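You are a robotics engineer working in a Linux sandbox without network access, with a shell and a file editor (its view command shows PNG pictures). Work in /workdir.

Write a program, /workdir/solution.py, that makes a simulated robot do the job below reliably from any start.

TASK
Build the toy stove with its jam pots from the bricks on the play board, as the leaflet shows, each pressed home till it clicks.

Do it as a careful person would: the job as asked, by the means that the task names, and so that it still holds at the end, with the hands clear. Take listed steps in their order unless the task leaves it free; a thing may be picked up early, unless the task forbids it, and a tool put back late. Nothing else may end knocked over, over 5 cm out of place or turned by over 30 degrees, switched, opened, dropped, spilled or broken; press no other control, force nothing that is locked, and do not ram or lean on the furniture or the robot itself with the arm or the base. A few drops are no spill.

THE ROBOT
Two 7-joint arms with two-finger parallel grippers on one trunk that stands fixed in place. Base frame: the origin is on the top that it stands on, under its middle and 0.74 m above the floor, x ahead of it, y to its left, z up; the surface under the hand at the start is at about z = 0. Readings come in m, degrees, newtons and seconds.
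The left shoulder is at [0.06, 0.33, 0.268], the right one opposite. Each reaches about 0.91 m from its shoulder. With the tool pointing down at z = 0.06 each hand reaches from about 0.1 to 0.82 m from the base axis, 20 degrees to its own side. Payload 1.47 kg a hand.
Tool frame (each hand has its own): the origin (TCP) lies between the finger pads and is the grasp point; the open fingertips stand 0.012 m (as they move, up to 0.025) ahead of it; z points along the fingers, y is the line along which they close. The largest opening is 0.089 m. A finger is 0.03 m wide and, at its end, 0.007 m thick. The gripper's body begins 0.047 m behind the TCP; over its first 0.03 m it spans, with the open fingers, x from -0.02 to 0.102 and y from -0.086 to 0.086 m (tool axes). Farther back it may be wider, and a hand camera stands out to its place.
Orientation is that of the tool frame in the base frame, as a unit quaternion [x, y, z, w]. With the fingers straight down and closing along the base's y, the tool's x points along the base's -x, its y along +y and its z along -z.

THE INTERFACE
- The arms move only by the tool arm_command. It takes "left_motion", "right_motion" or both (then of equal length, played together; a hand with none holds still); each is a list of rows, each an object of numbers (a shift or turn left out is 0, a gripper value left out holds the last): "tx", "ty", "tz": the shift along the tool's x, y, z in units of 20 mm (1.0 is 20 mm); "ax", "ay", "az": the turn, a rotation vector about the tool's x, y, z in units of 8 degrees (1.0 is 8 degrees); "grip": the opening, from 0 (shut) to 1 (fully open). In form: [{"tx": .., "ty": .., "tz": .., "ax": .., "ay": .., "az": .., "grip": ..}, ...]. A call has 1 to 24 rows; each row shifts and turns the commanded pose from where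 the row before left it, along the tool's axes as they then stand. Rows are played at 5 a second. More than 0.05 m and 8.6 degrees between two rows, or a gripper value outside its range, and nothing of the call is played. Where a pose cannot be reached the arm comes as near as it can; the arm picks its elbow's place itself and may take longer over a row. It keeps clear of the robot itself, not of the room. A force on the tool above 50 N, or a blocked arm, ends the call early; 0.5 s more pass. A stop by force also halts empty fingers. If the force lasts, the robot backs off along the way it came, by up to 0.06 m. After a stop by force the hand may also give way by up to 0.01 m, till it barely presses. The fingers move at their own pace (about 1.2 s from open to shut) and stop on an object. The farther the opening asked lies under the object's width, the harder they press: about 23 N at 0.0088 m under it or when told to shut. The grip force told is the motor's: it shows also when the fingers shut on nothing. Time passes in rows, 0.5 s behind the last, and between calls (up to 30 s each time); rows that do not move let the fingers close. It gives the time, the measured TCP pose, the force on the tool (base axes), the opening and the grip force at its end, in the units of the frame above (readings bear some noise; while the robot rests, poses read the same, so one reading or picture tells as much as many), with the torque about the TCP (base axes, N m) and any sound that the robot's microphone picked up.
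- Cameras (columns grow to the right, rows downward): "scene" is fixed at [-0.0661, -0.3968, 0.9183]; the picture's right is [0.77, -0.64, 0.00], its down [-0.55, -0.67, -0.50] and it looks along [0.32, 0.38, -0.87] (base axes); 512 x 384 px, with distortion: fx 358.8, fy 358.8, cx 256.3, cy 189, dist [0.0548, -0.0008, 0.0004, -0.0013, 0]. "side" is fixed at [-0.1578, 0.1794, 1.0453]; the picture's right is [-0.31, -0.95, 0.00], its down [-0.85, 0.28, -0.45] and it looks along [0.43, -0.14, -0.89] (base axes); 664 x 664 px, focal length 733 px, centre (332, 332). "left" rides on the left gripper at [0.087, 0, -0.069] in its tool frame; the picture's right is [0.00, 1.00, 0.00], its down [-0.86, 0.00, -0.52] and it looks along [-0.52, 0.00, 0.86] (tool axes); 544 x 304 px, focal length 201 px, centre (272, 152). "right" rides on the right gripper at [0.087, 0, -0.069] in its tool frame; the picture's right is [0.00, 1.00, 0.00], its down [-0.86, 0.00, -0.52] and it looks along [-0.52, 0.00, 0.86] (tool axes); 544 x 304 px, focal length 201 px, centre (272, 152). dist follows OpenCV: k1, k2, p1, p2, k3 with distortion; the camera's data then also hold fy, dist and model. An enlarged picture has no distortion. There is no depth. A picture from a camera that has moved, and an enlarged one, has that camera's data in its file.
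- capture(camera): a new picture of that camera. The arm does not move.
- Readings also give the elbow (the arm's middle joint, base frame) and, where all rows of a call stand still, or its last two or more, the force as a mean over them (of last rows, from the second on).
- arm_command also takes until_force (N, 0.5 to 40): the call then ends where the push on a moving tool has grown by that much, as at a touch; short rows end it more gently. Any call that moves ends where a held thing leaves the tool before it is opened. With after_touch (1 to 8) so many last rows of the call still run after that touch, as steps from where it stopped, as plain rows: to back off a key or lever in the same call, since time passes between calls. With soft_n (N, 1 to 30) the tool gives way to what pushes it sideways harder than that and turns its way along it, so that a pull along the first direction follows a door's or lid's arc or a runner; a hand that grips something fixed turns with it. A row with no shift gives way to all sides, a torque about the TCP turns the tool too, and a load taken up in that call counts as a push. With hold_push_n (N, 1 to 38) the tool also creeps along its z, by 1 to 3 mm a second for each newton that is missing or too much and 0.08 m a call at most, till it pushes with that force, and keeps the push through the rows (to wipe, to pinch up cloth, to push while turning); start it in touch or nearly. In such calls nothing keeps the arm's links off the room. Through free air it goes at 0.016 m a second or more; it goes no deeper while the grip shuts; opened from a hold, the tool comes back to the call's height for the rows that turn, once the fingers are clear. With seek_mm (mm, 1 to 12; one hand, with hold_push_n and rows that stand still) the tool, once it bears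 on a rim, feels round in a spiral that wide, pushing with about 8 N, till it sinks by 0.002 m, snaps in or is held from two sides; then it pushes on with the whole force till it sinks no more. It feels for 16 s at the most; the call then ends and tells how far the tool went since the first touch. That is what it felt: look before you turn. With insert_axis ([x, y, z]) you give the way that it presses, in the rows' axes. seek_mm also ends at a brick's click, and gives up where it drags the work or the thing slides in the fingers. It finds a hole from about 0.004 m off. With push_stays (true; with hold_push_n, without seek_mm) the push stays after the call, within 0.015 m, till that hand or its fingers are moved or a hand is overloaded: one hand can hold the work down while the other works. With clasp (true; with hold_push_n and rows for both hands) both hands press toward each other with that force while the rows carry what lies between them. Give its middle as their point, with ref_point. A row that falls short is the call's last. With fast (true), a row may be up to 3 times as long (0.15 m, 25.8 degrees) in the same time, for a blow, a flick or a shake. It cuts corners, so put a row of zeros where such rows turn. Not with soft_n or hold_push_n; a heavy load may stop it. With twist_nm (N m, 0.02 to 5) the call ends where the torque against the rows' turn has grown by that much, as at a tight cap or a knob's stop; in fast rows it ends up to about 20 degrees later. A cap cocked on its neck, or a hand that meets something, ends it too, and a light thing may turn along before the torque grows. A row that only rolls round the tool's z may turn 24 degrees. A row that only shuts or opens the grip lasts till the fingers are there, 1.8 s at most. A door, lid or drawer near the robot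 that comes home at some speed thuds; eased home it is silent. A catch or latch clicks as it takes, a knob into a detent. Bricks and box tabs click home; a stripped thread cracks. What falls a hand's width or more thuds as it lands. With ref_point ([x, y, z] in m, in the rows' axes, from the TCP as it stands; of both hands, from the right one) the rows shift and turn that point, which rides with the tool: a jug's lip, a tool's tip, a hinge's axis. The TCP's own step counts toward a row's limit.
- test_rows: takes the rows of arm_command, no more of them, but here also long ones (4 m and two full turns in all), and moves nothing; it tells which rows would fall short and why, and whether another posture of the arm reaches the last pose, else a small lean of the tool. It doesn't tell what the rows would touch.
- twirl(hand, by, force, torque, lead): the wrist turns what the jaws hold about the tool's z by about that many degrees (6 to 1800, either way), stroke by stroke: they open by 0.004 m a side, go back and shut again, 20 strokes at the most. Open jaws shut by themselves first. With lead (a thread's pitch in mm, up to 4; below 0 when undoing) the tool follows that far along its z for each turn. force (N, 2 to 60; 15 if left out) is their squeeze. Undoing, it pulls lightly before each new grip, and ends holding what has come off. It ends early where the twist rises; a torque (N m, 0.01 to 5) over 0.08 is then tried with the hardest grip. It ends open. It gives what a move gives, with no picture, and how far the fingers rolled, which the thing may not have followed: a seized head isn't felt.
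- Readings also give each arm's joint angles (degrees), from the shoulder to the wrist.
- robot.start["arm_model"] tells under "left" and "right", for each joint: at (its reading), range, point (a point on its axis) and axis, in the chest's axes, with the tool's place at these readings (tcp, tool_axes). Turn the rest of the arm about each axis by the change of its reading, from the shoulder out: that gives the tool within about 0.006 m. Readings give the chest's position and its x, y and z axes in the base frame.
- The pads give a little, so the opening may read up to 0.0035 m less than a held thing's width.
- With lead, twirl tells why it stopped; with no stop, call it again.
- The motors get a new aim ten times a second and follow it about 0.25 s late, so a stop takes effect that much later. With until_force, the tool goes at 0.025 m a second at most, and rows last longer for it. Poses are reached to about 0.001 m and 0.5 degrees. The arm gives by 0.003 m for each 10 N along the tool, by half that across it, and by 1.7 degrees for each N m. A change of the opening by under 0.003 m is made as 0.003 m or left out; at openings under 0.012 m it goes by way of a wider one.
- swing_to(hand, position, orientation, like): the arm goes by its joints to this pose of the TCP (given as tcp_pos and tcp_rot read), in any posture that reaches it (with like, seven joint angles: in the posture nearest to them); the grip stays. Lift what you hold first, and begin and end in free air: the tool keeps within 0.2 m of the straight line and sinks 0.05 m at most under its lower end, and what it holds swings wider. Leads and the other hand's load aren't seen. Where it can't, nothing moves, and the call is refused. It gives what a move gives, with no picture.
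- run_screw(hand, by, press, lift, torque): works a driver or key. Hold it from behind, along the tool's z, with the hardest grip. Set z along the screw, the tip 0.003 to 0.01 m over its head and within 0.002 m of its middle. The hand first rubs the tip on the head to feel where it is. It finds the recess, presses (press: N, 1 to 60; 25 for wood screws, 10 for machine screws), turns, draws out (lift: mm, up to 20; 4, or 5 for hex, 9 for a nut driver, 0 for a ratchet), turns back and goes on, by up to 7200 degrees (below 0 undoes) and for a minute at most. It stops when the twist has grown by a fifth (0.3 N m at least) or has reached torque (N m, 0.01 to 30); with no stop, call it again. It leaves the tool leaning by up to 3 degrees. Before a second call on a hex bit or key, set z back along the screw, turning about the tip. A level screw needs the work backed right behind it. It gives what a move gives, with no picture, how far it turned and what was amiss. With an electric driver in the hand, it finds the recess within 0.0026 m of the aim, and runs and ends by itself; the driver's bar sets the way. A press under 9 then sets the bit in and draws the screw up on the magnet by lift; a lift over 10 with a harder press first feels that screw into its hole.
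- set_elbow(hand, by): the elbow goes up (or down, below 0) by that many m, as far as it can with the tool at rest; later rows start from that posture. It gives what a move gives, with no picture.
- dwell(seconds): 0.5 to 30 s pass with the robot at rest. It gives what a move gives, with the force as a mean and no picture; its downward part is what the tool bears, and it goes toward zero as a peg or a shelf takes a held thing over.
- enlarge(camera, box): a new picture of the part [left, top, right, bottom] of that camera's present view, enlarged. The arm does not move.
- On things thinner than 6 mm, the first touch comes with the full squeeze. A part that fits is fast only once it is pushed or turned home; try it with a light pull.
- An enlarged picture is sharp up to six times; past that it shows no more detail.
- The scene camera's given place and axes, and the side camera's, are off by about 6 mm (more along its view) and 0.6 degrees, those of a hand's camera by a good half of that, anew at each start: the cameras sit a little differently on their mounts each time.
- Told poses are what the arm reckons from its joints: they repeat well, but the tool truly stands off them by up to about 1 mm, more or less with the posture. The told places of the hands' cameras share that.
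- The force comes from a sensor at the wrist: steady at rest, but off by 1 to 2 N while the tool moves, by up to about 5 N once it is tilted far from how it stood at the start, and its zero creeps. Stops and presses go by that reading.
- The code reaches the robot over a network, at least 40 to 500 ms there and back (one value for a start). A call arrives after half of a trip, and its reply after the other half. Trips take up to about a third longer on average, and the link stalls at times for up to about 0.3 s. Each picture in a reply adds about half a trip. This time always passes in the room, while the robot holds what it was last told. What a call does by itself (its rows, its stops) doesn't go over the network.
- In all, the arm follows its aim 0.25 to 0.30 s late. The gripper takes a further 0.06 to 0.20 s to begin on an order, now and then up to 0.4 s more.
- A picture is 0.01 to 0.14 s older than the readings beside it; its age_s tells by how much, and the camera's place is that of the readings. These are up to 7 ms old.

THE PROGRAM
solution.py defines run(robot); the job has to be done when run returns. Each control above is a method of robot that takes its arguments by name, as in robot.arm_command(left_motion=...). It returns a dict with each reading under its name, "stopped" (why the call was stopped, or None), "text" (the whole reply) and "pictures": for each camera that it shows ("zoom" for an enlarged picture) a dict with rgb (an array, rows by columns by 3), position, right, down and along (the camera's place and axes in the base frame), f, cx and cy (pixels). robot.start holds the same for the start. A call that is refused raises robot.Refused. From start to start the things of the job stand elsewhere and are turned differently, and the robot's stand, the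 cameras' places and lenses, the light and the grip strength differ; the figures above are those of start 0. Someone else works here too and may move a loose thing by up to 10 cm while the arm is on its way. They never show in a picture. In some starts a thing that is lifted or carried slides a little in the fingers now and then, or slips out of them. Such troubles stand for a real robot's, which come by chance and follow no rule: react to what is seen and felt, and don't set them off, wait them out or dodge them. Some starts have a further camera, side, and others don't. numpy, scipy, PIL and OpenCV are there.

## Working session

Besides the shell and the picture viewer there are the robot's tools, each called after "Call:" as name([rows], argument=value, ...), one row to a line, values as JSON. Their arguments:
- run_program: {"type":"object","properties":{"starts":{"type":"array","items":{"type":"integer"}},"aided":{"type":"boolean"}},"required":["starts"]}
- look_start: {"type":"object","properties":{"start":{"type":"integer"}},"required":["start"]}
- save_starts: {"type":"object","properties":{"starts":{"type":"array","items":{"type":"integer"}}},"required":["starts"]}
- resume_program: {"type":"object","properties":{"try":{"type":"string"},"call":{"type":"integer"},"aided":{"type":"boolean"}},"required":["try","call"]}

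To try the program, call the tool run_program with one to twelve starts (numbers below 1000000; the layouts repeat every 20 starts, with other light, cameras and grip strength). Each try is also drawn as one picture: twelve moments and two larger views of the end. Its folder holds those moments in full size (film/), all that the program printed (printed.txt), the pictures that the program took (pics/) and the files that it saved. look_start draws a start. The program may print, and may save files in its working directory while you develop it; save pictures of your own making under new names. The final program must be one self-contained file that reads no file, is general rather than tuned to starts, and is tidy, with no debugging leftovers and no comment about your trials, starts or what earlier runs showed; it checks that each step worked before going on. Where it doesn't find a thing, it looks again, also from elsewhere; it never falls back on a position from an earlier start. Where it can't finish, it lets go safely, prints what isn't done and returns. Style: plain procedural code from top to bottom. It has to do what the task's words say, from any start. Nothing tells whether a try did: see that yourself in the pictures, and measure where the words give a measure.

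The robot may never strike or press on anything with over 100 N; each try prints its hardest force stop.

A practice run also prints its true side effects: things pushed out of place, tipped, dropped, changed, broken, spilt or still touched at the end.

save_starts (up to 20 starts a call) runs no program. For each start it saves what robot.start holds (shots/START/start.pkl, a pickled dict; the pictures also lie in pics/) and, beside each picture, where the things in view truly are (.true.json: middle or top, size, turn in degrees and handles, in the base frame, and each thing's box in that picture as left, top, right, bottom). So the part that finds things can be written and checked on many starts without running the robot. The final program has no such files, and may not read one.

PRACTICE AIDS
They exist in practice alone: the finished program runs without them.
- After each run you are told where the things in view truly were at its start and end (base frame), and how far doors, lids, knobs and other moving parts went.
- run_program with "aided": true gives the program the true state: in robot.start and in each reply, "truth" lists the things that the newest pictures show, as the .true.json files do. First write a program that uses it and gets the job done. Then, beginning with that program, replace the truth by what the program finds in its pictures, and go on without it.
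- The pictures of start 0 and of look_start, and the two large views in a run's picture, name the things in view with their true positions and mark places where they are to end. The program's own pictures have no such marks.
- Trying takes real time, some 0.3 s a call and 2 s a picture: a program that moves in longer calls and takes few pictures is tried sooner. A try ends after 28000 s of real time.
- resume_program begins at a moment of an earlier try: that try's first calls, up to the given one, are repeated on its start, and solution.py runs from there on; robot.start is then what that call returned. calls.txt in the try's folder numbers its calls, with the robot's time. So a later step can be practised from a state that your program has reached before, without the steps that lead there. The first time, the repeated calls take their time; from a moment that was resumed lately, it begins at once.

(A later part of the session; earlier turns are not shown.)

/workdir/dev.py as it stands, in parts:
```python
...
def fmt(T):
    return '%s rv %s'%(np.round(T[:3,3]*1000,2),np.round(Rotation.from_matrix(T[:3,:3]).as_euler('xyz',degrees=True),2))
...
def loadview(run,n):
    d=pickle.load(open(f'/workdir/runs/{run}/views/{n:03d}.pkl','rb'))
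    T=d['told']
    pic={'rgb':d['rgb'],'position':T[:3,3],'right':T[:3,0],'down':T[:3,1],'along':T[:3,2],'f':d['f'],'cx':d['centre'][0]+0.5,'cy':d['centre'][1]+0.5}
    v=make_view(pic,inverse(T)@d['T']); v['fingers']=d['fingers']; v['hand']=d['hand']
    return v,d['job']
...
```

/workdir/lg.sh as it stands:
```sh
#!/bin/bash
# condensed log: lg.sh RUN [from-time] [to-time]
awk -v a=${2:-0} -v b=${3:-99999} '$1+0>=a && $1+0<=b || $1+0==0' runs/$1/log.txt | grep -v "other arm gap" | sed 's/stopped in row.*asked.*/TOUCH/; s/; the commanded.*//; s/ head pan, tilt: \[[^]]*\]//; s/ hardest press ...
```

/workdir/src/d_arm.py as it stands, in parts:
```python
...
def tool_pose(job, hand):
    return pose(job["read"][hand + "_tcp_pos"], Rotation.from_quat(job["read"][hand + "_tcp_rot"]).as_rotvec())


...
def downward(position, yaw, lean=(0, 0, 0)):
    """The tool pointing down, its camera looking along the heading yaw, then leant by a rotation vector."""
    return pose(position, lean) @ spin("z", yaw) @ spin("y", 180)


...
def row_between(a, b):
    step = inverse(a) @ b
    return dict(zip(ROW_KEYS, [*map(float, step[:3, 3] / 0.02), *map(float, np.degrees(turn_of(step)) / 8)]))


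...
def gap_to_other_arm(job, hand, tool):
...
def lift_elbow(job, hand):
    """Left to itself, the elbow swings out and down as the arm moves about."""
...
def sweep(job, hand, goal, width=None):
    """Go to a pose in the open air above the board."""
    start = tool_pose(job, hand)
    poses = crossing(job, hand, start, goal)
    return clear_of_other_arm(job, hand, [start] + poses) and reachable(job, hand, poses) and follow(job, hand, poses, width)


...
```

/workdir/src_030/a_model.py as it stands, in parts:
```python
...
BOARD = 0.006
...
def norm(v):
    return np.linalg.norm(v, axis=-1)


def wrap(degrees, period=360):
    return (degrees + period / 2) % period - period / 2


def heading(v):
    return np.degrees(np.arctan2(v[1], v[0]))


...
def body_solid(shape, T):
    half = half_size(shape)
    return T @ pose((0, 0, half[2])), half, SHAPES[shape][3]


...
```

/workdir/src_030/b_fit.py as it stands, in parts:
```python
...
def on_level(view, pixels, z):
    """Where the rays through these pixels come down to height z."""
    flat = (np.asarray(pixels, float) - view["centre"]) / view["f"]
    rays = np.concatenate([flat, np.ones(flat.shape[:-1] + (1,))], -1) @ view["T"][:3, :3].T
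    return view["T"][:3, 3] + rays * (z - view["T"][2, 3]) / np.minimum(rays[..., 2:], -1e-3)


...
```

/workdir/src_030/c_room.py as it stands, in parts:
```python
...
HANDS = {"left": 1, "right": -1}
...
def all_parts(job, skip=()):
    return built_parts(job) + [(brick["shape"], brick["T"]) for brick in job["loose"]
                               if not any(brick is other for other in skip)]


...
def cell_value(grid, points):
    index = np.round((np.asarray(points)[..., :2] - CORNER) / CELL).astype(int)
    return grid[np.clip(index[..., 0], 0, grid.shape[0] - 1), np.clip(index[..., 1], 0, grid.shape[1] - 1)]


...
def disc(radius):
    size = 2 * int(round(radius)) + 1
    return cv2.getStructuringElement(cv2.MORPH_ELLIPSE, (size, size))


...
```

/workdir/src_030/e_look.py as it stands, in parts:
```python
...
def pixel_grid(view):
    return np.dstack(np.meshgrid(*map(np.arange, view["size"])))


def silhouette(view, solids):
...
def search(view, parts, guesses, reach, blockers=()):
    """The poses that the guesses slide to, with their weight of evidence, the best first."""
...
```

```bash
cd /workdir && ls runs | grep -E "start(11|31)$"; for r in $(ls runs | grep -E "start(11|31)$"); do python3 rep.py $r 2>/dev/null | cut -c1-200; done; W=330 ./lg.sh 031_start33 1410 1425 | grep -v picture | cut -c1-330; grep -h "would meet" runs/0[23]*/log.txt | cut -c1-220 | sort | uniq | head -20
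```

```text
009_start11
011_start11
016_start31
== 009_start11

== 011_start11
 113.6 MISSING [] 16
== 016_start31
 146.9 MISSING [] 16
146.9  1 black 2x3 brick: [l R 2.1] [r d 3.4]
1410.9 > r 3 [283.6 260.8 134.1] yaw -88.1 lean 0.3 F [-0.9, -0.2, 0.8] w 23.6 0
1410.9 plate [276.8 260.6 5.9] [ 0. 0.1 -88. ] q 0.80 outline 0.000
1410.9 proud [-0. 0. -0.1] [ 0.1 -0.4 0.1] q 0.85
1410.9 STEP 10 ('purple', 'round brick', 1, 1, 0.0448, 0)
1410.9 plan right direct purple cost 5.73 tool [137.6 160.3 35. ] [180. -10. 110.5] H [-6.8 0. 34.3] [170. -0. 90.]
1410.9 test_rows: right hand would fall short: row 2.. (row 2: the arm would meet the other arm; short by 0.008 m and 1.0 degrees; another posture of the arm reaches the last pose)
1410.9 test_rows: right hand would fall short: row 2.. (row 2: the arm would meet the other arm; short by 0.008 m and 1.0 degrees; another posture of the arm reaches the last pose)
1410.9 test_rows: right hand would fall short: row 3.. (row 3: the arm would meet the other arm; short by 0.018 m and 2.0 degrees; another posture of the arm reaches the last pose)
1410.9 no way to [141.2 150.6 94.1] [180. -10. 110.5]
1410.9 plan left direct purple cost 5.92 tool [137.6 160.3 35. ] [180. 10. -69.5] H [ 6.8 -0. 34.3] [170. 0. -90.]
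1418.8 > r 13 [303.3 -71.3 251. ] yaw -133.8 lean 0.3 F [-0.9, -0.3, 0.4] w 23.6 0
1418.8 elbow [ 0.004 -0.367 0.558] off 0.015 room 0.374
1424.3 > l 21 [141.4 150.5 94.9] yaw 110.6 lean 9.8 F [-0.5, -0.1, 0.0] w 39.6 0
1424.3 elbow [-0.116 0.393 0.499] off 0.140 room 0.468
 152.9   test_rows: right hand would fall short: row 3 (row 3: the arm would meet the other arm; short by 0.025 m and 24.0 degrees; no clear posture reaches the last pose from here; it does with the tool turned by [-1.0.
 171.1     > r 4  [213.8 221.1 165.8] yaw 149.0 lean 0.2 F [-0.1, -0.2, -0.1] w 88.7 0 [ 68  23   7  97  -3  60 108] right hand out of reach, approached as far as the arm can: row 3 (row 3: the arm would meet the other a
 183.8   test_rows: right hand would fall short: row 2 (row 2: the arm would meet the other arm; short by 0.056 m and 2.0 degrees; no clear posture reaches the last pose from here; it does with the tool turned by [-1.0..
 196.4   test_rows: right hand would fall short: row 2.. (row 2: the arm would meet the other arm; short by 0.008 m and 10.0 degrees; no clear posture reaches the last pose from here; it does with the tool turned by [-12
 210.9   test_rows: right hand would fall short: row 2 (row 2: the arm would meet the other arm; short by 0.006 m and 0.0 degrees; no clear posture reaches the last pose from here; it does with the tool turned by [-1.0..
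 223.9   test_rows: right hand would fall short: row 2.. (row 2: the arm would meet the other arm; short by 0.008 m and 11.0 degrees; no clear posture reaches the last pose from here; it does with the tool turned by [-12
 245.0   test_rows: right hand would fall short: row 2.. (row 2: the arm would meet the other arm; short by 0.013 m and 17.0 degrees; another posture of the arm reaches the last pose)
 504.0   test_rows: left hand would fall short: row 7 (row 7: the arm would meet the other arm; short by 0.011 m and 2.0 degrees; another posture of the arm reaches the last pose)
 504.0   test_rows: left hand would fall short: row 7.. (row 7: the arm would meet the other arm; short by 0.004 m and 1.0 degrees; another posture of the arm reaches the last pose)
 504.0   test_rows: left hand would fall short: row 7.. (row 7: the arm would meet the other arm; short by 0.008 m and 0.0 degrees; no clear posture reaches the last pose from here; it does with the tool turned by [-12.0
 504.0   test_rows: left hand would fall short: row 7.. (row 7: the arm would meet the other arm; short by 0.017 m and 0.0 degrees; another posture of the arm reaches the last pose)
 504.0   test_rows: left hand would fall short: row 7.. (row 7: the arm would meet the other arm; short by 0.019 m and 4.0 degrees; another posture of the arm reaches the last pose)
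 520.9   test_rows: left hand would fall short: row 1.. (row 1: the arm would meet the other arm; short by 0.013 m and 0.0 degrees; another posture of the arm reaches the last pose)
 520.9   test_rows: left hand would fall short: row 2.. (row 2: the arm would meet the other arm; short by 0.016 m and 15.0 degrees; another posture of the arm reaches the last pose)
 522.5   test_rows: left hand would fall short: row 1.. (row 1: the arm would meet the other arm; short by 0.012 m and 0.0 degrees; another posture of the arm reaches the last pose)
 522.5   test_rows: left hand would fall short: row 1.. (row 1: the arm would meet the other arm; short by 0.044 m and 0.0 degrees; another posture of the arm reaches the last pose)
 700.7     > r 3  [ 42.9 208.9  85.6] yaw -43.7 lean 55.0 F [1.6, -0.4, 2.3] w 31.7 28 [  69   20   12  128   95   40 -141] right hand out of reach, approached as far as the arm can: row 1 (row 1: the arm would meet the 
 700.7   test_rows: right hand would fall short: row 1.. (row 1: the arm would meet the other arm; short by 0.049 m and 0.0 degrees; another posture of the arm reaches the last pose)
 700.7   test_rows: right hand would fall short: row 1.. (row 1: the arm would meet the other arm; short by 0.08 m and 0.0 degrees; another posture of the arm reaches the last pose)
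 700.7   test_rows: right hand would fall short: row 1.. (row 1: the arm would meet the other arm; short by 0.11 m and 0.0 degrees; another posture of the arm reaches the last pose)
```

```bash
cd /workdir && cat exp.sh; cat e4.py | head -30; python3 - <<'EOF'
from dev import *
J=pickle.load(open('runs/031_start51/job02.pkl','rb'))
print(J['shoulder'],{h:fmt(T) for h,T in J['parking'].items()},J['side room'])
EOF
W=200 ./lg.sh 031_start51 290 400 | grep -v picture | cut -c1-200 | grep -E "> r|plan|elbow" | head -40
```

```text
#!/bin/bash
# usage: exp.sh body.py  -> solution.py = sources + body (body defines run)
cat src/*.py "$1" > solution.py

def _run(robot):
    global DEV_DROPS
    job = pickle.load(open("/workdir/runs/024_start24/job12.pkl", "rb")); job.update(robot=robot, read=robot.start, busy="right")
    job["shoulder height"] = 0.268; update_room(job)
    job["loose"] = [b for b in job["loose"] if kind_of(b) != ("red", "round plate")]
    job["last seen"] = np.array([0.222, 0.119, 0.17])
    DEV_DROPS = [13, 14, 14, 15, 16, 16]
    for hand in HANDS: lift_elbow(job, hand)
    for step in STEPS[11:]:
        log(job, "STEP", len(job["model"]), step)
        pickle.dump({k: v for k, v in job.items() if k != "robot"}, open("job%02d.pkl" % len(job["model"]), "wb"))
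        if not build_step(job, step):
            print("FAILED", step); break
        job["model"].append((step[1], seat_of(step)))
        make_fast(job)
    for hand in HANDS:
        park(job, hand)
{'left': array([0.0601, 0.3301]), 'right': array([ 0.0601, -0.3299])} {'left': '[300.   548.31 250.  ] rv [180.     0.    42.29]', 'right': '[ 298. -112.  250.] rv [180.     0.    39.56]'} {'left': np.float64(0.5539000000000001), 'right': np.float64(0.5701)}
 290.4 plan left RELAY black cost 2.10 tool [225. 616.1 32.7] [180. 0. 10.5] H [ 0. 0. 32.7] [180. 0. -0.]
 296.6 > r 21 [ 298.1 -111.7 250.5] yaw -140.8 lean 0.3 F [-0.3, -0.2, 0.2] w 88.7 0
 296.6 elbow [-0.077 -0.313 0.532] off 0.107 room 0.472
 300.0 elbow [0.027 0.332 0.564] off 0.030 room 0.437
 313.1 elbow [0.053 0.335 0.566] off 0.001 room 0.434
 317.6 plan right direct black cost 5.23 tool [330. 181.9 38.7] [180. 0. 59.6] H [ 7.5 0. 32.7] [-180. 0. -180.]
 323.9 elbow [-0.028 0.278 0.548] off 0.020 room 0.491
 326.9 > r 11 [328.4 181.8 98. ] yaw -120.4 lean 0.1 F [-0.3, 0.4, 0.0] w 39.1 0
 326.9 elbow [ 0.182 -0.182 0.496] off 0.039 room 0.603
 360.4 > r 13 [201. 87.5 250.7] yaw -44.6 lean 0.2 F [-0.2, -0.2, 0.0] w 88.7 0
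 360.4 elbow [ 0.047 -0.303 0.564] off 0.021 room 0.482
 360.4 plan right direct black cost 4.82 tool [316.1 106.9 38.7] [180. 0. 59.7] H [ 7.5 0. 32.7] [180. 0. -0.]
 365.9 > r 12 [316.1 107.2 98. ] yaw -120.4 lean 0.2 F [0.0, 0.3, 0.2] w 38.8 0
 365.9 elbow [ 0.158 -0.232 0.531] off 0.035 room 0.553
 367.8 > r 2 [316.3 107.8 79.2] yaw -120.4 lean 0.3 F [-0.1, 0.3, 0.4] w 38.8 0
 370.4 > r 10 {'until_force': 6} [316.1 107.6 38.3] yaw -120.4 lean 0.3 F [-0.2, 0.0, 0.3] w 38.8 0
 371.9 > r 1 [316.1 107.6 38.4] yaw -120.4 lean 0.3 F [-0.2, 0.2, 0.2] w 31.6 28
 372.9 > r 2 [316.6 107. 69. ] yaw -120.4 lean 0.3 F [0.1, 0.1, 0.0] w 31.6 28
 377.5 > r 19 [227.6 209.4 79. ] yaw 1.3 lean 0.4 F [-0.3, -0.1, 0.0] w 31.6 28
 377.5 elbow [ 0.208 -0.181 0.479] off 0.100 room 0.604
 380.5 > r 2 [228.8 209.3 75.1] yaw 1.8 lean 0.8 F [-0.3, 0.2, 0.0] w 31.6 28
 382.3 > r 6 {'until_force': 6} [228.5 208.7 52.2] yaw 1.8 lean 0.5 F [-0.3, 0.1, 0.5] w 31.6 28
 384.2 > r 2 [228.3 208.9 50.3] yaw 1.8 lean 0.5 F [-0.2, -0.5, 0.2] w 31.6 28
 385.8 > r 8 {'until_force': 4} [228.4 209.3 48.5] yaw 1.8 lean 0.5 F [-0.3, 0.1, 0.5] w 31.6 28 TOUCH
 387.4 > r 5 {'hold_push_n': 13} [228.4 209.5 47.6] yaw 1.8 lean 0.3 F [0.5, 0.4, 9.8] w 31.6 28
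 389.1 > r 5 {'hold_push_n': 18} [228.5 209.1 45. ] yaw 1.8 lean 0.4 F [-0.1, -1.6, 16.5] w 31.6 28 heard: click
 390.7 > r 5 {'hold_push_n': 9} [228.5 209.1 45. ] yaw 1.8 lean 0.4 F [0.7, 0.6, 9.7] w 31.6 28
 391.7 > r 2 [228.4 208.9 45. ] yaw 1.8 lean 0.6 F [-0.8, -1.8, 7.4] w 31.6 28
 393.7 > r 1 [228.4 208.7 44.9] yaw 1.8 lean 0.6 F [0.3, 0.1, 0.3] w 39.4 0
 394.9 > r 3 [228.3 208.6 91.5] yaw 1.9 lean 0.9 F [0.1, 0.3, -0.1] w 39.4 0
 394.9 plan left RELAY white cost 2.28 tool [466.4 489.3 34.7] [-177.6 10.5 11.4] H [ 0. 0. 31.4] [-180. 0. -90.]
```

```bash
cd /workdir && cat > e5.py <<'EOF'

def _run(robot):
    job = pickle.load(open("/workdir/runs/031_start51/job02.pkl", "rb")); job.update(robot=robot, read=robot.start, busy="right")
    sweep(job, "right", downward((0.33, -0.2, 0.25), 180))
    sweep(job, "left", job["parking"]["left"]); lift_elbow(job, "left")
    print("left elbow", job["read"]["left_elbow"])
    S = job["shoulder"]["left"]
    for bearing in (-25, -45):
        way = np.array([np.cos(np.radians(bearing)), np.sin(np.radians(bearing))])
        for roll in (50, 80, 110, 140, 170, 200, 230, 260, 290, 320):
            p = S + 0.28 * way
            yaw = heading(p - job["shoulder"]["right"]) + roll
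            if not sweep(job, "right", downward((*p, 0.2), yaw)): print("no sweep", roll); continue
            out = []
            for z in (0.05, 0.11, 0.16):
                poses = [tool_pose(job, "right")] + [downward((*(S + r * way), z), yaw) for r in [0.28] + list(np.arange(0.24, 0.095, -0.01))]
                rows = [row_between(a, b) for a, b in zip(poses, poses[1:])]
                text = robot.test_rows(right_motion=rows)["text"]
                m = re.search(r"\(row (\d+): ([^;]*)", text)
                if m:
                    k = int(m.group(1)); T = poses[k]
                    out.append("z%.2f r%.2f gap%.0f %s" % (z, norm(T[:2, 3] - S), 1000 * gap_to_other_arm(job, "right", T), m.group(2)[-14:]))
                else: out.append("z%.2f free" % z)
            print("bearing", bearing, "roll", roll, "yaw %.0f" % wrap(yaw), *out, sep=" | ")
EOF
./exp.sh e5.py
```

```text
(no output)
```

Call:
run_program(starts=[51])

```text
start 51: the program ran to its end; ended at 71 s after 113 calls; force stops 0; side effects: none; picture: runs/032_start51/film.png
truly, at the start (base frame, m): green base plate middle [0.228, 0.209, 0.011], turned -88.0 degrees; black two-by-three brick middle [0.224, 0.615, 0.012], turned -169.0 degrees; white two-by-three brick middle [0.463, 0.49, 0.015], turned 101.0 degrees; white two-by-three brick middle [0.239, 0.35, 0.018], turned -101.0 degrees; orange two-by-three brick middle [0.399, 0.252, 0.018], turned 75.0 degrees; white two-by-three brick middle [0.393, 0.143, 0.018], turned -121.0 degrees; white two-by-three brick middle [0.458, 0.412, 0.016], turned 176.0 degrees; dark grey three-by-three building plate middle [0.407, -0.064, 0.011], turned -145.0 degrees; dark grey three-by-three building plate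 middle [0.079, 0.131, 0.005], turned -87.0 degrees; white one-by-six brick middle [0.253, 0.063, 0.018], turned 75.0 degrees; purple round brick middle [0.111, -0.087, 0.012], turned -111.0 degrees; blue round brick middle [0.312, 0.479, 0.018], turned -39.0 degrees; red round plate middle [0.192, -0.122, 0.011], turned -23.0 degrees; blue round brick middle [0.34, 0.558, 0.015], turned 7.0 degrees; yellow one-by-two brick middle [0.17, 0.406, 0.018], turned -167.0 degrees; black round plate middle [0.158, -0.011, 0.011], turned 169.0 degrees
truly, at the end (base frame, m): green base plate middle [0.228, 0.209, 0.011], turned -88.0 degrees; black two-by-three brick middle [0.224, 0.615, 0.012], turned -169.0 degrees; white two-by-three brick middle [0.463, 0.49, 0.015], turned 101.0 degrees; white two-by-three brick middle [0.239, 0.35, 0.018], turned -101.0 degrees; orange two-by-three brick middle [0.399, 0.252, 0.018], turned 75.0 degrees; white two-by-three brick middle [0.393, 0.143, 0.018], turned -121.0 degrees; white two-by-three brick middle [0.458, 0.412, 0.016], turned 176.0 degrees; dark grey three-by-three building plate middle [0.407, -0.064, 0.011], turned -145.0 degrees; dark grey three-by-three building plate middle [0.079, 0.131, 0.005], turned -87.0 degrees; white one-by-six brick middle [0.253, 0.063, 0.018], turned 75.0 degrees; purple round brick middle [0.111, -0.087, 0.012], turned -111.0 degrees; blue round brick middle [0.312, 0.479, 0.018], turned -39.0 degrees; red round plate middle [0.192, -0.122, 0.011], turned -23.0 degrees; blue round brick middle [0.34, 0.558, 0.015], turned 7.0 degrees; yellow one-by-two brick middle [0.17, 0.406, 0.018], turned -167.0 degrees; black round plate middle [0.158, -0.011, 0.011], turned 169.0 degrees
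ap20  the other arm | z0.11 r0.14 gap10  the other arm | z0.16 r0.15 gap15  the other arm
bearing | -25 | roll | 140 | yaw -155 | z0.05 r0.14 gap10  the other arm | z0.11 r0.13 gap2  the other arm | z0.16 r0.15 gap20  the other arm
bearing | -25 | roll | 170 | yaw -125 | z0.05 r0.15 gap37 e robot's body | z0.11 r0.14 gap28  the other arm | z0.16 r0.15 gap5  the other arm
bearing | -25 | roll | 200 | yaw -95 | z0.05 r0.14 gap20  the other arm | z0.11 r0.15 gap30  the other arm | z0.16 r0.17 gap25  the other arm
bearing | -25 | roll | 230 | yaw -65 | z0.05 r0.14 gap10  the other arm | z0.11 r0.14 gap6  the other arm | z0.16 r0.16 gap14  the other arm
bearing | -25 | roll | 260 | yaw -35 | z0.05 r0.17 gap34 e robot's body | z0.11 r0.17 gap-7  the other arm | z0.16 r0.18 gap-4  the other arm
bearing | -25 | roll | 290 | yaw -5 | z0.05 r0.16 gap32 e robot's body | z0.11 r0.15 gap-19  the other arm | z0.16 r0.21 gap30  the other arm
bearing | -25 | roll | 320 | yaw 25 | z0.05 r0.14 gap10  the other arm | z0.11 r0.13 gap2  the other arm | z0.16 r0.18 gap48  the other arm
bearing | -45 | roll | 50 | yaw 117 | z0.05 r0.16 gap39  the other arm | z0.11 r0.16 gap29  the other arm | z0.16 r0.17 gap35  the other arm
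bearing | -45 | roll | 80 | yaw 147 | z0.05 r0.16 gap44  the other arm | z0.11 r0.16 gap31  the other arm | z0.16 r0.18 gap47  the other arm
bearing | -45 | roll | 110 | yaw 177 | z0.05 r0.16 gap29  the other arm | z0.11 r0.16 gap30  the other arm | z0.16 r0.18 gap49  the other arm
bearing | -45 | roll | 140 | yaw -153 | z0.05 r0.16 gap39  the other arm | z0.11 r0.16 gap39  the other arm | z0.16 r0.17 gap24  the other arm
bearing | -45 | roll | 170 | yaw -123 | z0.05 r0.16 gap45  the other arm | z0.11 r0.17 gap53  the other arm | z0.16 r0.20 gap50  the other arm
bearing | -45 | roll | 200 | yaw -93 | z0.05 r0.16 gap29  the other arm | z0.11 r0.17 gap40  the other arm | z0.16 r0.18 gap45  the other arm
bearing | -45 | roll | 230 | yaw -63 | z0.05 r0.17 gap36 e robot's body | z0.11 r0.16 gap-13  the other arm | z0.16 r0.19 gap9  the other arm
bearing | -45 | roll | 260 | yaw -33 | z0.05 r0.16 gap29  the other arm | z0.11 r0.16 gap-16  the other arm | z0.16 r0.23 gap46  the other arm
bearing | -45 | roll | 290 | yaw -3 | z0.05 r0.16 gap29  the other arm | z0.11 r0.16 gap21  the other arm | z0.16 r0.20 gap49  the other arm
bearing | -45 | roll | 320 | yaw 27 | z0.05 r0.16 gap39  the other arm | z0.11 r0.16 gap39  the other arm | z0.16 r0.17 gap24  the other arm
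```

```bash
cd /workdir && W=220 ./lg.sh 031_start33 0 830 | grep -E "found|gone|MISSING|calib|identify" | cut -c1-200 | awk '{print}' | head -120
```

```text
 80.9 calibration left [-2.5 -0.2 2. ] [-0.3 -0.5 -0.4] worst 0.63
 103.3 identify [413. 280. 14.] | 3x3 plate m0.84 q0.90 h0.00 o0.03 t0 | round plate m0.35 q0.71 h0.00 o0.03 t0 | 2x3 brick m0.33 q0.69 h0.00 o0.18 t0
 103.3 found grey 3x3 plate [428.5 273.9 6. ] [ 0. 0. 13.7] raw z 6.4 m 0.84 [-0.09 -0.04 -0.04 -1.74]
 103.3 identify [273. 387. 14.] | 2x3 brick m-0.36 q0.07 h0.00 o0.44 t0 | round plate m-0.39 q0.08 h0.00 o0.37 t7 | round plate m-0.39 q0.07 h0.00 o0.37 t5
 103.3 identify [225. 485. 14.] | round brick m0.86 q0.89 h0.00 o0.07 t0 | round plate m-0.36 q0.79 h0.00 o0.05 t0 | 1x6 brick m-0.72 q0.14 h0.62 o0.43 t0
 103.3 found blue round brick [225.8 480.6 6. ] [ 0. 0. 63.] raw z 3.9 m 0.86 [-1.24 -1.04 -0.09 -1.82]
 103.3 identify [488. 201. 14.] | 2x3 brick m0.92 q0.95 h0.00 o0.06 t0 | 1x2 brick m0.39 q0.69 h0.00 o0.07 t0 | round plate m0.10 q0.46 h0.00 o0.08 t9
 103.3 found orange 2x3 brick [483.1 190. 6. ] [ 0. 0. 62.7] raw z 7.1 m 0.92 [ 1.91 2.08 0.21 -1.16]
 103.3 identify [383. 294. 14.] | 2x3 brick m0.45 q0.65 h0.00 o0.13 t0 | round plate m0.36 q0.50 h0.00 o0.04 t10 | 1x6 brick m0.05 q0.33 h0.02 o0.10 t0
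 103.3 found black 2x3 brick [425.2 280.7 -3.4] [ 0. 0. 13.7] raw z -3.4 m 0.45 [-0.07 -0.02 -0.04 -1.59]
 103.3 identify [362. 405. 14.] | 1x2 brick m0.88 q0.91 h0.00 o0.08 t0 | small round brick m0.32 q0.53 h0.00 o0.13 t0 | round plate m0.29 q0.44 h0.03 o0.25 t0
 103.3 found yellow 1x2 brick [360.9 403.6 6. ] [ 0. 0. 152.4] raw z 6.6 m 0.88 [ 1.44 2.37 0.4 -0.81]
 103.3 identify [427. 403. 14.] | small round brick m0.90 q0.93 h0.00 o0.08 t0 | 1x2 brick m0.12 q0.40 h0.14 o0.33 t0 | round plate m-0.45 q0.29 h0.53 o0.53 t8
 103.3 found red small round brick [425.1 401. 6. ] [0. 0. 7.9] raw z 5.9 m 0.90 [ 0.96 1.61 -0.56 -2.5 ]
 144.7 identify [317. 559. 14.] | 1x6 brick m-0.30 q0.13 h0.10 o0.21 t7 | 2x3 brick m-0.36 q0.12 h0.00 o0.48 t12 | 1x6 brick m-0.38 q0.16 h0.09 o0.52 t12
 144.7 identify [521. 445. 14.] | 2x3 brick m0.80 q0.95 h0.00 o0.06 t12 | 2x3 brick m0.80 q0.95 h0.00 o0.06 t12 | 3x3 plate m0.36 q0.63 h0.01 o0.33 t12
 144.7 found white 2x3 brick [520.5 445.1 3.2] [ 11.7 -0.1 108.1] raw z 3.7 m 0.80 [-0.02 -0. -0.02 -0.35]
 144.7 identify [133. 427. 14.] | 2x3 brick m0.82 q0.84 h0.00 o0.06 t0 | 3x3 plate m0.35 q0.53 h0.13 o0.14 t0 | round plate m0.29 q0.59 h0.00 o0.06 t4
 144.7 found black 2x3 brick [131.1 427.8 0. ] [ 0. 0. 87.5] raw z -0.6 m 0.82 [-0.04 0.24 -0.03 -2.67]
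 144.7 identify [154. 557. 14.] | 2x3 brick m0.91 q0.93 h0.00 o0.07 t0 | round plate m0.47 q0.64 h0.00 o0.08 t3 | 3x3 plate m0.25 q0.59 h0.30 o0.09 t0
 144.7 found white 2x3 brick [156. 554.8 0. ] [ 0. 0. 54.1] raw z -0.6 m 0.91 [-0.03 0.17 -0.02 -0.53]
 144.7 identify [313. 670. 14.] | 2x3 brick m0.90 q0.91 h0.00 o0.04 t0 | round plate m0.50 q0.69 h0.00 o0.05 t0 | 3x3 plate m0.26 q0.61 h0.32 o0.09 t0
 144.7 found white 2x3 brick [313. 669.3 0. ] [ 0. 0. 79.1] raw z -0.3 m 0.90 [ 0.03 0.13 -0.01 -0.38]
 144.7 identify [128. 640. 14.] | 2x3 brick m0.91 q0.94 h0.01 o0.06 t0 | round plate m0.54 q0.70 h0.01 o0.07 t0 | 3x3 plate m0.26 q0.58 h0.30 o0.06 t0
 144.7 found white 2x3 brick [131.4 637.2 0. ] [ 0. 0. 22.8] raw z -0.9 m 0.91 [ 0.06 0.19 -0.01 -0.71]
 144.7 identify [398. 658. 14.] | round brick m0.83 q0.85 h0.00 o0.07 t0 | 3x3 plate m-0.25 q0.31 h0.44 o0.30 t0 | round plate m-0.40 q0.74 h0.00 o0.05 t0
 144.7 found blue round brick [398.5 658.8 0. ] [ 0. 0. -2.3] raw z -1.4 m 0.83 [-1.34 -0.77 -0.09 -1.65]
 245.4 calibration right [ 1.7 3.5 -1.7] [ 0. -0. -0.1] worst 0.56
 256.9 identify [307. 66. 14.] | 3x3 plate m0.86 q0.89 h0.00 o0.06 t0 | round plate m0.37 q0.70 h0.00 o0.07 t0 | 2x3 brick m0.29 q0.65 h0.00 o0.27 t0
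 256.9 found grey 3x3 plate [306. 60.6 6. ] [ 0. 0. 52.1] raw z 5.9 m 0.86 [-0.09 -0.07 -0.04 -1.82]
 256.9 identify [138. 160. 14.] | round brick m0.80 q0.84 h0.00 o0.09 t0 | 3x3 plate m-0.21 q0.31 h0.43 o0.21 t0 | round plate m-0.41 q0.73 h0.00 o0.08 t0
 256.9 found purple round brick [137.8 159.7 0. ] [ 0. 0. 20.5] raw z -2.0 m 0.80 [-0.43 -0.07 -0.56 -2.12]
 256.9 identify [175. -45. 14.] | round plate m0.82 q0.84 h0.00 o0.04 t0 | 1x2 brick m0.30 q0.53 h0.01 o0.45 t0 | small round brick m0.04 q0.36 h0.04 o0.33 t7
 256.9 found red round plate [160.1 -55.1 0. ] [ 0. 0. 54.] raw z -0.7 m 0.82 [ 1.4 1.54 -0.65 -2.95]
 269.5 identify [183. 63. 14.] | 1x6 brick m0.83 q0.86 h0.00 o0.07 t7 | 2x3 brick m-0.15 q0.45 h0.48 o0.11 t0 | round plate m-0.35 q0.30 h0.39 o0.36 t0
 269.5 found white 1x6 brick [187.7 62. 4.5] [ -5.5 4.5 126.5] raw z 3.9 m 0.83 [-0.06 -0.01 -0.03 -0.52]
 269.5 identify [375. -54. 14.] | 2x3 brick m-0.28 q0.14 h0.17 o0.40 t17 | 2x3 brick m-0.37 q0.11 h0.16 o0.56 t4 | 3x3 plate m-0.44 q0.10 h0.30 o0.29 t10
 290.5 identify [ 480. -246. 14.] | 2x3 brick m-0.37 q0.20 h0.13 o0.56 t20 | round plate m-0.38 q0.33 h0.00 o0.29 t89 | round plate m-0.39 q0.19 h0.00 o0.40 t19
 290.5 identify [ 240. -151. 14.] | round plate m0.72 q0.77 h0.02 o0.06 t0 | round plate m0.46 q0.60 h0.03 o0.10 t7 | 2x3 brick m-0.30 q0.28 h0.49 o0.23 t5
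 290.5 found black round plate [ 235.5 -153.1 0. ] [ 0. 0. 67.6] raw z -0.5 m 0.72 [-0.04 0.04 -0.03 -2.43]
 326.0 identify [223. -47. 14.] | small round brick m0.34 q0.44 h0.00 o0.25 t18 | small round brick m0.28 q0.35 h0.00 o0.18 t6 | 3x3 plate m-0.70 q0.17 h0.61 o0.39 t21
 341.7 identify [339. 113. 14.] | round plate m0.52 q0.65 h0.00 o0.04 t4 | round plate m0.39 q0.51 h0.00 o0.03 t10 | 2x3 brick m0.16 q0.51 h0.00 o0.11 t9
 341.7 found black round plate [304.2 72.9 7.2] [ 4.1 -1.2 50.9] raw z 4.5 m 0.52 [-0.02 0. -0.03 -1.14]
 341.7 identify [339. 113. 14.] | 3x3 plate m0.49 q0.79 h0.00 o0.04 t0 | round plate m0.29 q0.66 h0.00 o0.04 t5 | round plate m0.25 q0.62 h0.00 o0.03 t8
 341.7 found grey 3x3 plate [305.9 60.7 6. ] [ 0. 0. 52.1] raw z 6.8 m 0.49 [-0. 0.02 -0.03 -1.31]
 341.7 identify [339. 113. 14.] | 3x3 plate m0.49 q0.79 h0.00 o0.04 t0 | round plate m0.37 q0.53 h0.00 o0.02 t18 | round plate m0.36 q0.49 h0.00 o0.03 t12
 341.7 found grey 3x3 plate [305.9 60.7 6. ] [ 0. 0. 52.1] raw z 7.0 m 0.49 [-0. 0.02 -0.03 -1.3 ]
 341.7 identify [339. 113. 14.] | round plate m0.56 q0.66 h0.00 o0.04 t5 | round plate m0.49 q0.58 h0.00 o0.03 t8 | 3x3 plate m0.47 q0.78 h0.00 o0.04 t0
 341.7 found black round plate [304.2 72.8 7.3] [ 4.5 -0.9 50.8] raw z 3.4 m 0.56 [-0.02 0. -0.03 -1.14]
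 341.7 identify [339. 113. 14.] | 3x3 plate m0.49 q0.79 h0.00 o0.04 t0 | round plate m0.29 q0.66 h0.00 o0.04 t5 | round plate m0.20 q0.57 h0.00 o0.03 t8
 341.7 found grey 3x3 plate [305.9 60.7 6. ] [ 0. 0. 52.1] raw z 7.0 m 0.49 [-0. 0.02 -0.03 -1.32]
 341.7 identify [339. 113. 14.] | round plate m0.54 q0.65 h0.00 o0.03 t4 | 3x3 plate m0.52 q0.82 h0.00 o0.04 t0 | round plate m0.42 q0.53 h0.00 o0.04 t12
 341.7 found black round plate [304.3 72.8 7.1] [ 3.9 -1.5 51. ] raw z 4.8 m 0.54 [-0.02 0. -0.03 -1.17]
 341.7 identify [339. 113. 14.] | 3x3 plate m0.52 q0.83 h0.00 o0.04 t0 | round plate m0.30 q0.65 h0.00 o0.04 t4 | round plate m0.25 q0.61 h0.00 o0.03 t9
 341.7 found grey 3x3 plate [305.8 60.7 6. ] [ 0. 0. 52.] raw z 6.6 m 0.52 [-0. 0.02 -0.03 -1.31]
 341.7 identify [339. 113. 14.] | round plate m0.56 q0.66 h0.00 o0.04 t4 | 3x3 plate m0.53 q0.82 h0.00 o0.04 t0 | round plate m0.47 q0.56 h0.00 o0.03 t8
 341.7 found black round plate [304.3 72.8 7.1] [ 3.8 -1.5 51.1] raw z 4.7 m 0.56 [-0.02 0. -0.03 -1.17]
 341.7 identify [339. 113. 14.] | 3x3 plate m0.48 q0.79 h0.00 o0.04 t0 | round plate m0.29 q0.66 h0.00 o0.03 t4 | round plate m0.25 q0.62 h0.00 o0.03 t8
 341.7 found grey 3x3 plate [305.9 60.7 6. ] [ 0. 0. 52.1] raw z 7.0 m 0.48 [-0. 0.02 -0.03 -1.31]
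 341.7 identify [339. 113. 14.] | round plate m0.56 q0.67 h0.00 o0.03 t5 | round plate m0.52 q0.62 h0.00 o0.03 t9 | 3x3 plate m0.50 q0.81 h0.00 o0.04 t0
 341.7 found black round plate [304.1 72.9 7.4] [ 5. -0.8 50.7] raw z 3.3 m 0.56 [-0.02 -0. -0.03 -1.12]
 341.7 identify [339. 113. 14.] | 3x3 plate m0.50 q0.82 h0.00 o0.04 t0 | round plate m0.29 q0.65 h0.00 o0.03 t4 | round plate m0.20 q0.56 h0.00 o0.03 t8
 341.7 found grey 3x3 plate [305.8 60.7 6. ] [ 0. 0. 52.] raw z 6.6 m 0.50 [ 0. 0.02 -0.03 -1.32]
 341.7 identify [339. 113. 14.] | round plate m0.53 q0.64 h0.00 o0.03 t5 | 3x3 plate m0.48 q0.79 h0.00 o0.04 t0 | round plate m0.47 q0.57 h0.00 o0.03 t8
 341.7 found black round plate [304.3 72.8 7.2] [ 4.3 -1.4 50.7] raw z 4.7 m 0.53 [-0.02 0. -0.03 -1.15]
 341.7 identify [339. 113. 14.] | 3x3 plate m0.51 q0.82 h0.00 o0.04 t0 | round plate m0.29 q0.66 h0.00 o0.04 t4 | round plate m0.24 q0.60 h0.00 o0.03 t7
 341.7 found grey 3x3 plate [305.8 60.7 6. ] [ 0. 0. 52.] raw z 6.6 m 0.51 [-0. 0.02 -0.03 -1.3 ]
 341.7 identify [339. 113. 14.] | round plate m0.57 q0.66 h0.00 o0.03 t4 | round plate m0.54 q0.63 h0.00 o0.03 t8 | 3x3 plate m0.51 q0.82 h0.00 o0.04 t0
 341.7 found black round plate [304.3 72.7 7. ] [ 3.5 -1.5 51.1] raw z 4.8 m 0.57 [-0.02 0. -0.03 -1.15]
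 341.7 identify [339. 113. 14.] | 3x3 plate m0.53 q0.82 h0.00 o0.04 t0 | round plate m0.30 q0.66 h0.00 o0.04 t4 | round plate m0.24 q0.60 h0.00 o0.03 t8
 341.7 found grey 3x3 plate [305.8 60.7 6. ] [ 0. 0. 52.] raw z 6.7 m 0.53 [ 0. 0.03 -0.03 -1.32]
 341.7 identify [339. 113. 14.] | 3x3 plate m0.53 q0.82 h0.00 o0.04 t0 | round plate m0.52 q0.65 h0.00 o0.03 t5 | round plate m0.47 q0.58 h0.00 o0.03 t9
 341.7 found grey 3x3 plate [305.8 60.7 6. ] [ 0. 0. 52.] raw z 6.5 m 0.53 [-0. 0.03 -0.03 -1.33]
 341.7 identify [339. 113. 14.] | 3x3 plate m0.48 q0.79 h0.00 o0.04 t0 | round plate m0.40 q0.56 h0.00 o0.02 t21 | round plate m0.37 q0.49 h0.00 o0.03 t13
 341.7 found grey 3x3 plate [305.9 60.7 6. ] [ 0. 0. 52.1] raw z 6.9 m 0.48 [-0. 0.02 -0.03 -1.31]
 341.7 identify [339. 113. 14.] | round plate m0.55 q0.67 h0.00 o0.04 t4 | 3x3 plate m0.52 q0.82 h0.00 o0.04 t0 | round plate m0.46 q0.57 h0.00 o0.03 t8
 341.7 found black round plate [304.3 72.8 7.2] [ 4.1 -1.4 50.9] raw z 4.1 m 0.55 [-0.01 0. -0.03 -1.16]
 341.7 identify [339. 113. 14.] | 3x3 plate m0.48 q0.79 h0.00 o0.04 t0 | round plate m0.29 q0.66 h0.00 o0.04 t5 | round plate m0.23 q0.60 h0.00 o0.03 t9
 341.7 found grey 3x3 plate [305.9 60.7 6. ] [ 0. 0. 52.1] raw z 6.7 m 0.48 [-0. 0.02 -0.03 -1.31]
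 341.7 identify [339. 113. 14.] | round plate m0.55 q0.65 h0.00 o0.03 t4 | round plate m0.50 q0.59 h0.00 o0.03 t9 | 3x3 plate m0.49 q0.79 h0.00 o0.04 t0
 341.7 found black round plate [304.4 72.8 7. ] [ 3.4 -1.7 51.2] raw z 5.0 m 0.55 [-0.02 0. -0.03 -1.15]
 341.7 identify [339. 113. 14.] | 3x3 plate m0.51 q0.82 h0.00 o0.04 t0 | round plate m0.29 q0.66 h0.00 o0.04 t4 | round plate m0.22 q0.59 h0.00 o0.03 t8
 341.7 found grey 3x3 plate [305.8 60.7 6. ] [ 0. 0. 52.] raw z 6.2 m 0.51 [-0. 0.02 -0.03 -1.32]
 341.7 identify [339. 113. 14.] | round plate m0.54 q0.64 h0.00 o0.03 t4 | round plate m0.47 q0.56 h0.00 o0.03 t8 | 3x3 plate m0.46 q0.78 h0.00 o0.04 t0
 341.7 found black round plate [304.3 72.8 7.2] [ 4.2 -1.4 50.8] raw z 4.7 m 0.54 [-0.02 0. -0.03 -1.17]
 341.7 identify [339. 113. 14.] | 3x3 plate m0.52 q0.83 h0.00 o0.04 t0 | round plate m0.29 q0.65 h0.00 o0.04 t4 | round plate m0.20 q0.57 h0.00 o0.03 t8
 341.7 found grey 3x3 plate [305.8 60.7 6. ] [ 0. 0. 52.] raw z 6.7 m 0.52 [-0. 0.02 -0.03 -1.32]
 341.7 identify [339. 113. 14.] | round plate m0.55 q0.66 h0.00 o0.04 t4 | 3x3 plate m0.48 q0.79 h0.00 o0.04 t0 | round plate m0.41 q0.52 h0.00 o0.04 t12
 341.7 found black round plate [304.3 72.8 7.1] [ 3.9 -1.5 51. ] raw z 4.5 m 0.55 [-0.02 0. -0.03 -1.15]
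 341.7 identify [339. 113. 14.] | 3x3 plate m0.48 q0.79 h0.00 o0.04 t0 | round plate m0.29 q0.66 h0.00 o0.04 t4 | round plate m0.18 q0.56 h0.00 o0.03 t8
 341.7 found grey 3x3 plate [305.9 60.7 6. ] [ 0. 0. 52.1] raw z 6.9 m 0.48 [-0. 0.02 -0.03 -1.29]
 341.7 identify [339. 113. 14.] | round plate m0.51 q0.66 h0.00 o0.03 t5 | 3x3 plate m0.47 q0.78 h0.00 o0.04 t0 | round plate m0.46 q0.59 h0.00 o0.03 t8
 341.7 found black round plate [304.2 72.8 7.3] [ 4.7 -0.8 50.7] raw z 3.8 m 0.51 [-0.01 0. -0.03 -1.15]
 341.7 identify [339. 113. 14.] | 3x3 plate m0.52 q0.82 h0.00 o0.04 t0 | round plate m0.30 q0.66 h0.00 o0.04 t4 | round plate m0.25 q0.61 h0.00 o0.03 t8
 341.7 found grey 3x3 plate [305.8 60.7 6. ] [ 0. 0. 52.] raw z 6.4 m 0.52 [-0. 0.02 -0.03 -1.32]
 341.7 identify [339. 113. 14.] | 3x3 plate m0.48 q0.79 h0.00 o0.04 t0 | round plate m0.46 q0.52 h0.00 o0.06 t11 | round plate m0.41 q0.52 h0.00 o0.05 t12
 341.7 found grey 3x3 plate [305.9 60.7 6. ] [ 0. 0. 52.1] raw z 6.9 m 0.48 [-0. 0.02 -0.03 -1.3 ]
 341.7 identify [339. 113. 14.] | 3x3 plate m0.49 q0.79 h0.00 o0.04 t0 | round plate m0.46 q0.55 h0.00 o0.06 t10 | round plate m0.40 q0.52 h0.00 o0.05 t12
 341.7 found grey 3x3 plate [305.9 60.7 6. ] [ 0. 0. 52.1] raw z 7.1 m 0.49 [ 0. 0.03 -0.03 -1.34]
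 341.7 identify [339. 113. 14.] | round plate m0.54 q0.65 h0.00 o0.03 t4 | 3x3 plate m0.47 q0.79 h0.00 o0.04 t0 | round plate m0.45 q0.55 h0.00 o0.03 t7
 341.7 found black round plate [304.4 72.8 7.1] [ 3.7 -1.5 51. ] raw z 4.8 m 0.54 [-0.02 0. -0.03 -1.15]
 680.1 gone? ('white', '2x3 brick')
 680.1 found white 2x3 brick [156.9 554.9 0. ] [ 0. 0. 54.] raw z -0.7 m 0.33 [ 0.15 0.24 -0.01 -0.82]
 680.1 identify [240. 571. 14.] | 2x3 brick m-0.22 q0.24 h0.06 o0.48 t16 | 3x3 plate m-0.23 q0.12 h0.02 o0.33 t0 | 3x3 plate m-0.25 q0.14 h0.03 o0.37 t20
 705.5 identify [390. 316. 14.] | 3x3 plate m0.52 q0.77 h0.00 o0.02 t0 | 3x3 plate m0.51 q0.76 h0.00 o0.02 t0 | 2x3 brick m0.32 q0.57 h0.00 o0.02 t5
 705.5 found grey 3x3 plate [428.1 273.4 6. ] [ 0. 0. 13.6] raw z 6.3 m 0.52 [ 0.04 0.07 -0.03 -1.58]
 705.5 identify [392. 338. 14.] | round plate m-0.41 q0.12 h0.01 o0.72 t86 | 3x3 plate m-0.44 q0.16 h0.11 o0.26 t91 | 1x6 brick m-0.60 q0.14 h0.45 o0.20 t15
 705.5 identify [387. 283. 14.] | 3x3 plate m0.49 q0.76 h0.00 o0.02 t0 | 2x3 brick m0.38 q0.61 h0.00 o0.02 t4 | round plate m0.23 q0.52 h0.00 o0.03 t9
 705.5 found grey 3x3 plate [428.1 273.4 6. ] [ 0. 0. 103.6] raw z 5.7 m 0.49 [ 0.03 0.07 -0.03 -1.52]
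 705.5 identify [485. 232. 14.] | 2x3 brick m0.49 q0.64 h0.00 o0.07 t4 | 1x2 brick m0.48 q0.74 h0.00 o0.06 t0 | small round brick m0.45 q0.48 h0.00 o0.07 t20
 705.5 found orange 2x3 brick [483.2 192.1 7.9] [-0.3 -4.5 63.9] raw z 7.8 m 0.49 [ 1.72 1.85 0.11 -1.26]
 705.5 identify [215. 295. 14.] | round plate m-0.16 q0.13 h0.00 o0.27 t94 | 2x3 brick m-0.18 q0.32 h0.32 o0.36 t83 | 1x6 brick m-0.42 q0.31 h0.56 o0.42 t95
 705.5 identify [215. 270. 14.] | round plate m-0.21 q0.15 h0.00 o0.28 t87 | 1x6 brick m-0.36 q0.31 h0.55 o0.30 t78 | 2x3 brick m-0.57 q0.24 h0.44 o0.33 t92
 825.0 gone? ('black', 'round plate')
 825.0 found black round plate [ 235.5 -153.2 0. ] [ 0. 0. 67.6] raw z -0.6 m 0.79 [ 0.05 0.11 -0.01 -2.93]
 829.0 gone? ('black', 'round plate')
 829.0 found black round plate [ 235.5 -153.4 0. ] [ 0. 0. 67.6] raw z -0.8 m 0.70 [ 0.07 0.26 -0.01 -2.99]
 829.0 identify [462. -46. 14.] | 2x3 brick m-0.17 q0.25 h0.00 o0.46 t17 | 3x3 plate m-0.29 q0.17 h0.06 o0.41 t18 | 1x6 brick m-0.30 q0.21 h0.26 o0.16 t165
 829.0 identify [309. 46. 14.] | 3x3 plate m0.76 q0.78 h0.00 o0.06 t0 | 2x3 brick m0.43 q0.54 h0.02 o0.08 t3 | round plate m0.32 q0.56 h0.00 o0.06 t9
 829.0 found grey 3x3 plate [305.8 60.6 6. ] [ 0. 0. 52.1] raw z 4.7 m 0.76 [-0.1 -0.09 -0.04 -1.21]
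```

```bash
cd /workdir && cat > t7.py <<'EOF'
from dev import *
import os
for run in sorted(os.listdir('runs')):
    if not run.startswith(('029','030','031')): continue
    J=pickle.load(open(f'runs/{run}/job.pkl','rb'))
    out=[]
    for hand in HANDS:
        W=[];k=0;first=[]
        for n in range(1,140):
            if not os.path.exists(f'runs/{run}/views/{n:03d}.pkl'): break
            d=pickle.load(open(f'runs/{run}/views/{n:03d}.pkl','rb'))
            if d['hand']!=hand: continue
            if k>=6 and n%4: continue
            v,j=loadview(run,n); job=dict(J,**{a:b for a,b in j.items() if a!='tones'})
            board,table=J['tones'][hand]
            m=cell_value(cv2.erode(J['floor'],disc(5)),on_level(v,pixel_grid(v),BOARD))>0
            m&=cv2.dilate(silhouette(v,v['fingers']+[body_solid(*p) for p in all_parts(job)]+[body_solid(b['shape'],b['T']) for b in J['loose']]),disc(10))==0
            t=(v['tone']-board)[m][::7]
            t=t[(np.abs(t[:,1])<0.075)&(t[:,2]>-1.15)]
            W.append(t); k+=1
            if k==6: first=np.vstack(W)
        W=np.vstack(W); s=table[0]-board[0]
        f=lambda W:' '.join('%5.2f'%(np.median(W[(np.abs(W[:,2]-l)<0.1),0])/s) if (np.abs(W[:,2]-l)<0.1).sum()>50 else '    -' for l in (-1,-0.8,-0.6,-0.4,-0.2,0,0.2))
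        print(run,hand[0],'%.2f'%s,f(W),' | first',f(first))
EOF
python3 t7.py
```

```text
029_start25 l 0.54  0.22  0.14  0.10  0.08  0.03 -0.01 -0.00  | first     -     -  0.09  0.07  0.04 -0.02  0.00
029_start25 r 0.54  0.43  0.19  0.07  0.08  0.06  0.00 -0.01  | first     -     -  0.03  0.05  0.04  0.00 -0.02
029_start30 l 0.55  0.18  0.16  0.11  0.10  0.03 -0.01 -0.00  | first  0.02  0.10  0.09  0.09  0.05 -0.02 -0.00
029_start30 r 0.52  0.53  0.53  0.11  0.10  0.06  0.02 -0.07  | first     -     -  0.10  0.08  0.05  0.03 -0.07
029_start39 l 0.55  0.48  0.24  0.10  0.04  0.03  0.02  0.01  | first     -     -  0.10  0.06  0.02 -0.02  0.01
029_start39 r 0.53     -     -  0.14  0.10  0.09  0.01 -0.02  | first     -     -     -  0.12  0.08 -0.01 -0.03
030_start27 l 0.54  0.02  0.25  0.09  0.04  0.04  0.00  0.03  | first     -     -  0.17  0.12  0.05 -0.01 -0.00
030_start27 r 0.55     -     -  0.02  0.03  0.01 -0.04  0.01  | first     -     -  0.03  0.03  0.03 -0.04  0.01
030_start29 l 0.54 -0.01  0.00  0.03  0.05  0.05 -0.05 -0.00  | first     -     - -0.07  0.00  0.08 -0.05  0.00
030_start29 r 0.52  0.37 -0.05 -0.08 -0.04  0.02 -0.05 -0.03  | first     -     - -0.12 -0.08 -0.01 -0.05 -0.02
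030_start30 l 0.55  0.14  0.12  0.11  0.10  0.07 -0.02 -0.00  | first  0.01  0.09  0.09  0.09  0.06 -0.02 -0.00
030_start30 r 0.52  0.52  0.03  0.07  0.10  0.05  0.00 -0.07  | first     -     -  0.10  0.08  0.06  0.01 -0.07
030_start33 l 0.56  0.29  0.26  0.26  0.20  0.04  0.00  0.02  | first  0.30  0.30  0.26  0.17  0.04  0.00  0.02
030_start33 r 0.56     -     -  0.17  0.18  0.16  0.01 -0.03  | first     -     -  0.17  0.18  0.16  0.01 -0.03
030_start34 l 0.54  0.15  0.03 -0.00  0.03  0.02 -0.00 -0.02  | first     -     - -0.02 -0.01  0.01 -0.01 -0.03
030_start34 r 0.54  0.54  0.45  0.00 -0.01  0.00  0.01 -0.01  | first     -     - -0.02 -0.02 -0.01  0.02 -0.00
030_start37 l 0.53  0.62  0.08  0.10  0.08  0.06 -0.01 -0.06  | first     -  0.12  0.10  0.08  0.06 -0.02 -0.06
030_start37 r 0.54  0.56  0.20  0.12  0.08  0.07 -0.02 -0.03  | first     -  0.14  0.13  0.09  0.08 -0.01 -0.03
031_start26 l 0.54  0.06  0.06  0.05  0.03  0.02 -0.03 -0.03  | first     -     -     -  0.05  0.02 -0.02 -0.03
031_start26 r 0.54  0.41 -0.01  0.02  0.03  0.02  0.01 -0.01  | first     - -0.03 -0.02  0.02  0.01  0.00 -0.01
031_start28 l 0.55  0.52  0.51  0.20  0.06  0.04  0.03  0.01  | first     -     -  0.05  0.04  0.04  0.02  0.00
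031_start28 r 0.54  0.29  0.16  0.06  0.03  0.00  0.00  0.01  | first     -     -  0.03  0.03  0.00  0.01  0.02
031_start32 l 0.53  0.53  0.12  0.09  0.09  0.09 -0.00 -0.05  | first     -  0.08  0.07  0.09  0.09 -0.00 -0.05
031_start32 r 0.53 -0.11  0.38  0.04  0.03  0.06  0.07 -0.01  | first     -     -  0.06  0.06  0.07  0.09 -0.01
031_start33 l 0.56  0.23  0.20  0.23  0.17  0.04  0.00  0.02  | first  0.31  0.26  0.25  0.15  0.03  0.00  0.03
031_start33 r 0.56  0.26  0.25  0.21  0.19  0.18  0.07 -0.02  | first     -     -  0.18  0.18  0.17  0.01 -0.03
031_start35 l 0.54  0.14  0.12  0.12  0.15  0.09 -0.05 -0.07  | first     -     -  0.18  0.16  0.11 -0.03 -0.06
031_start35 r 0.55  0.58  0.53  0.16  0.18  0.16  0.11 -0.03  | first     -  0.17  0.16  0.17  0.15  0.02 -0.03
031_start36 l 0.53  0.69  0.70  0.12  0.12  0.12 -0.06 -0.11  | first     -     -  0.14  0.12  0.07 -0.06 -0.11
031_start36 r 0.54  0.30  0.21  0.21  0.18  0.18  0.14 -0.07  | first     -     -     -  0.17  0.10  0.13 -0.07
031_start40 l 0.54     -  0.57  0.08  0.04  0.02  0.00  0.00  | first     -     -  0.01  0.01  0.00  0.00 -0.01
031_start40 r 0.54     -     -  0.05  0.02  0.02  0.01  0.00  | first     -     -     - -0.01  0.01 -0.00 -0.00
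031_start51 l 0.54  0.20  0.16  0.12  0.08  0.02 -0.02 -0.01  | first  0.21  0.16  0.21  0.13  0.05 -0.02 -0.01
031_start51 r 0.55  0.15  0.12  0.10  0.07  0.02 -0.03 -0.04  | first     -  0.11  0.10  0.07  0.02 -0.03 -0.04
```

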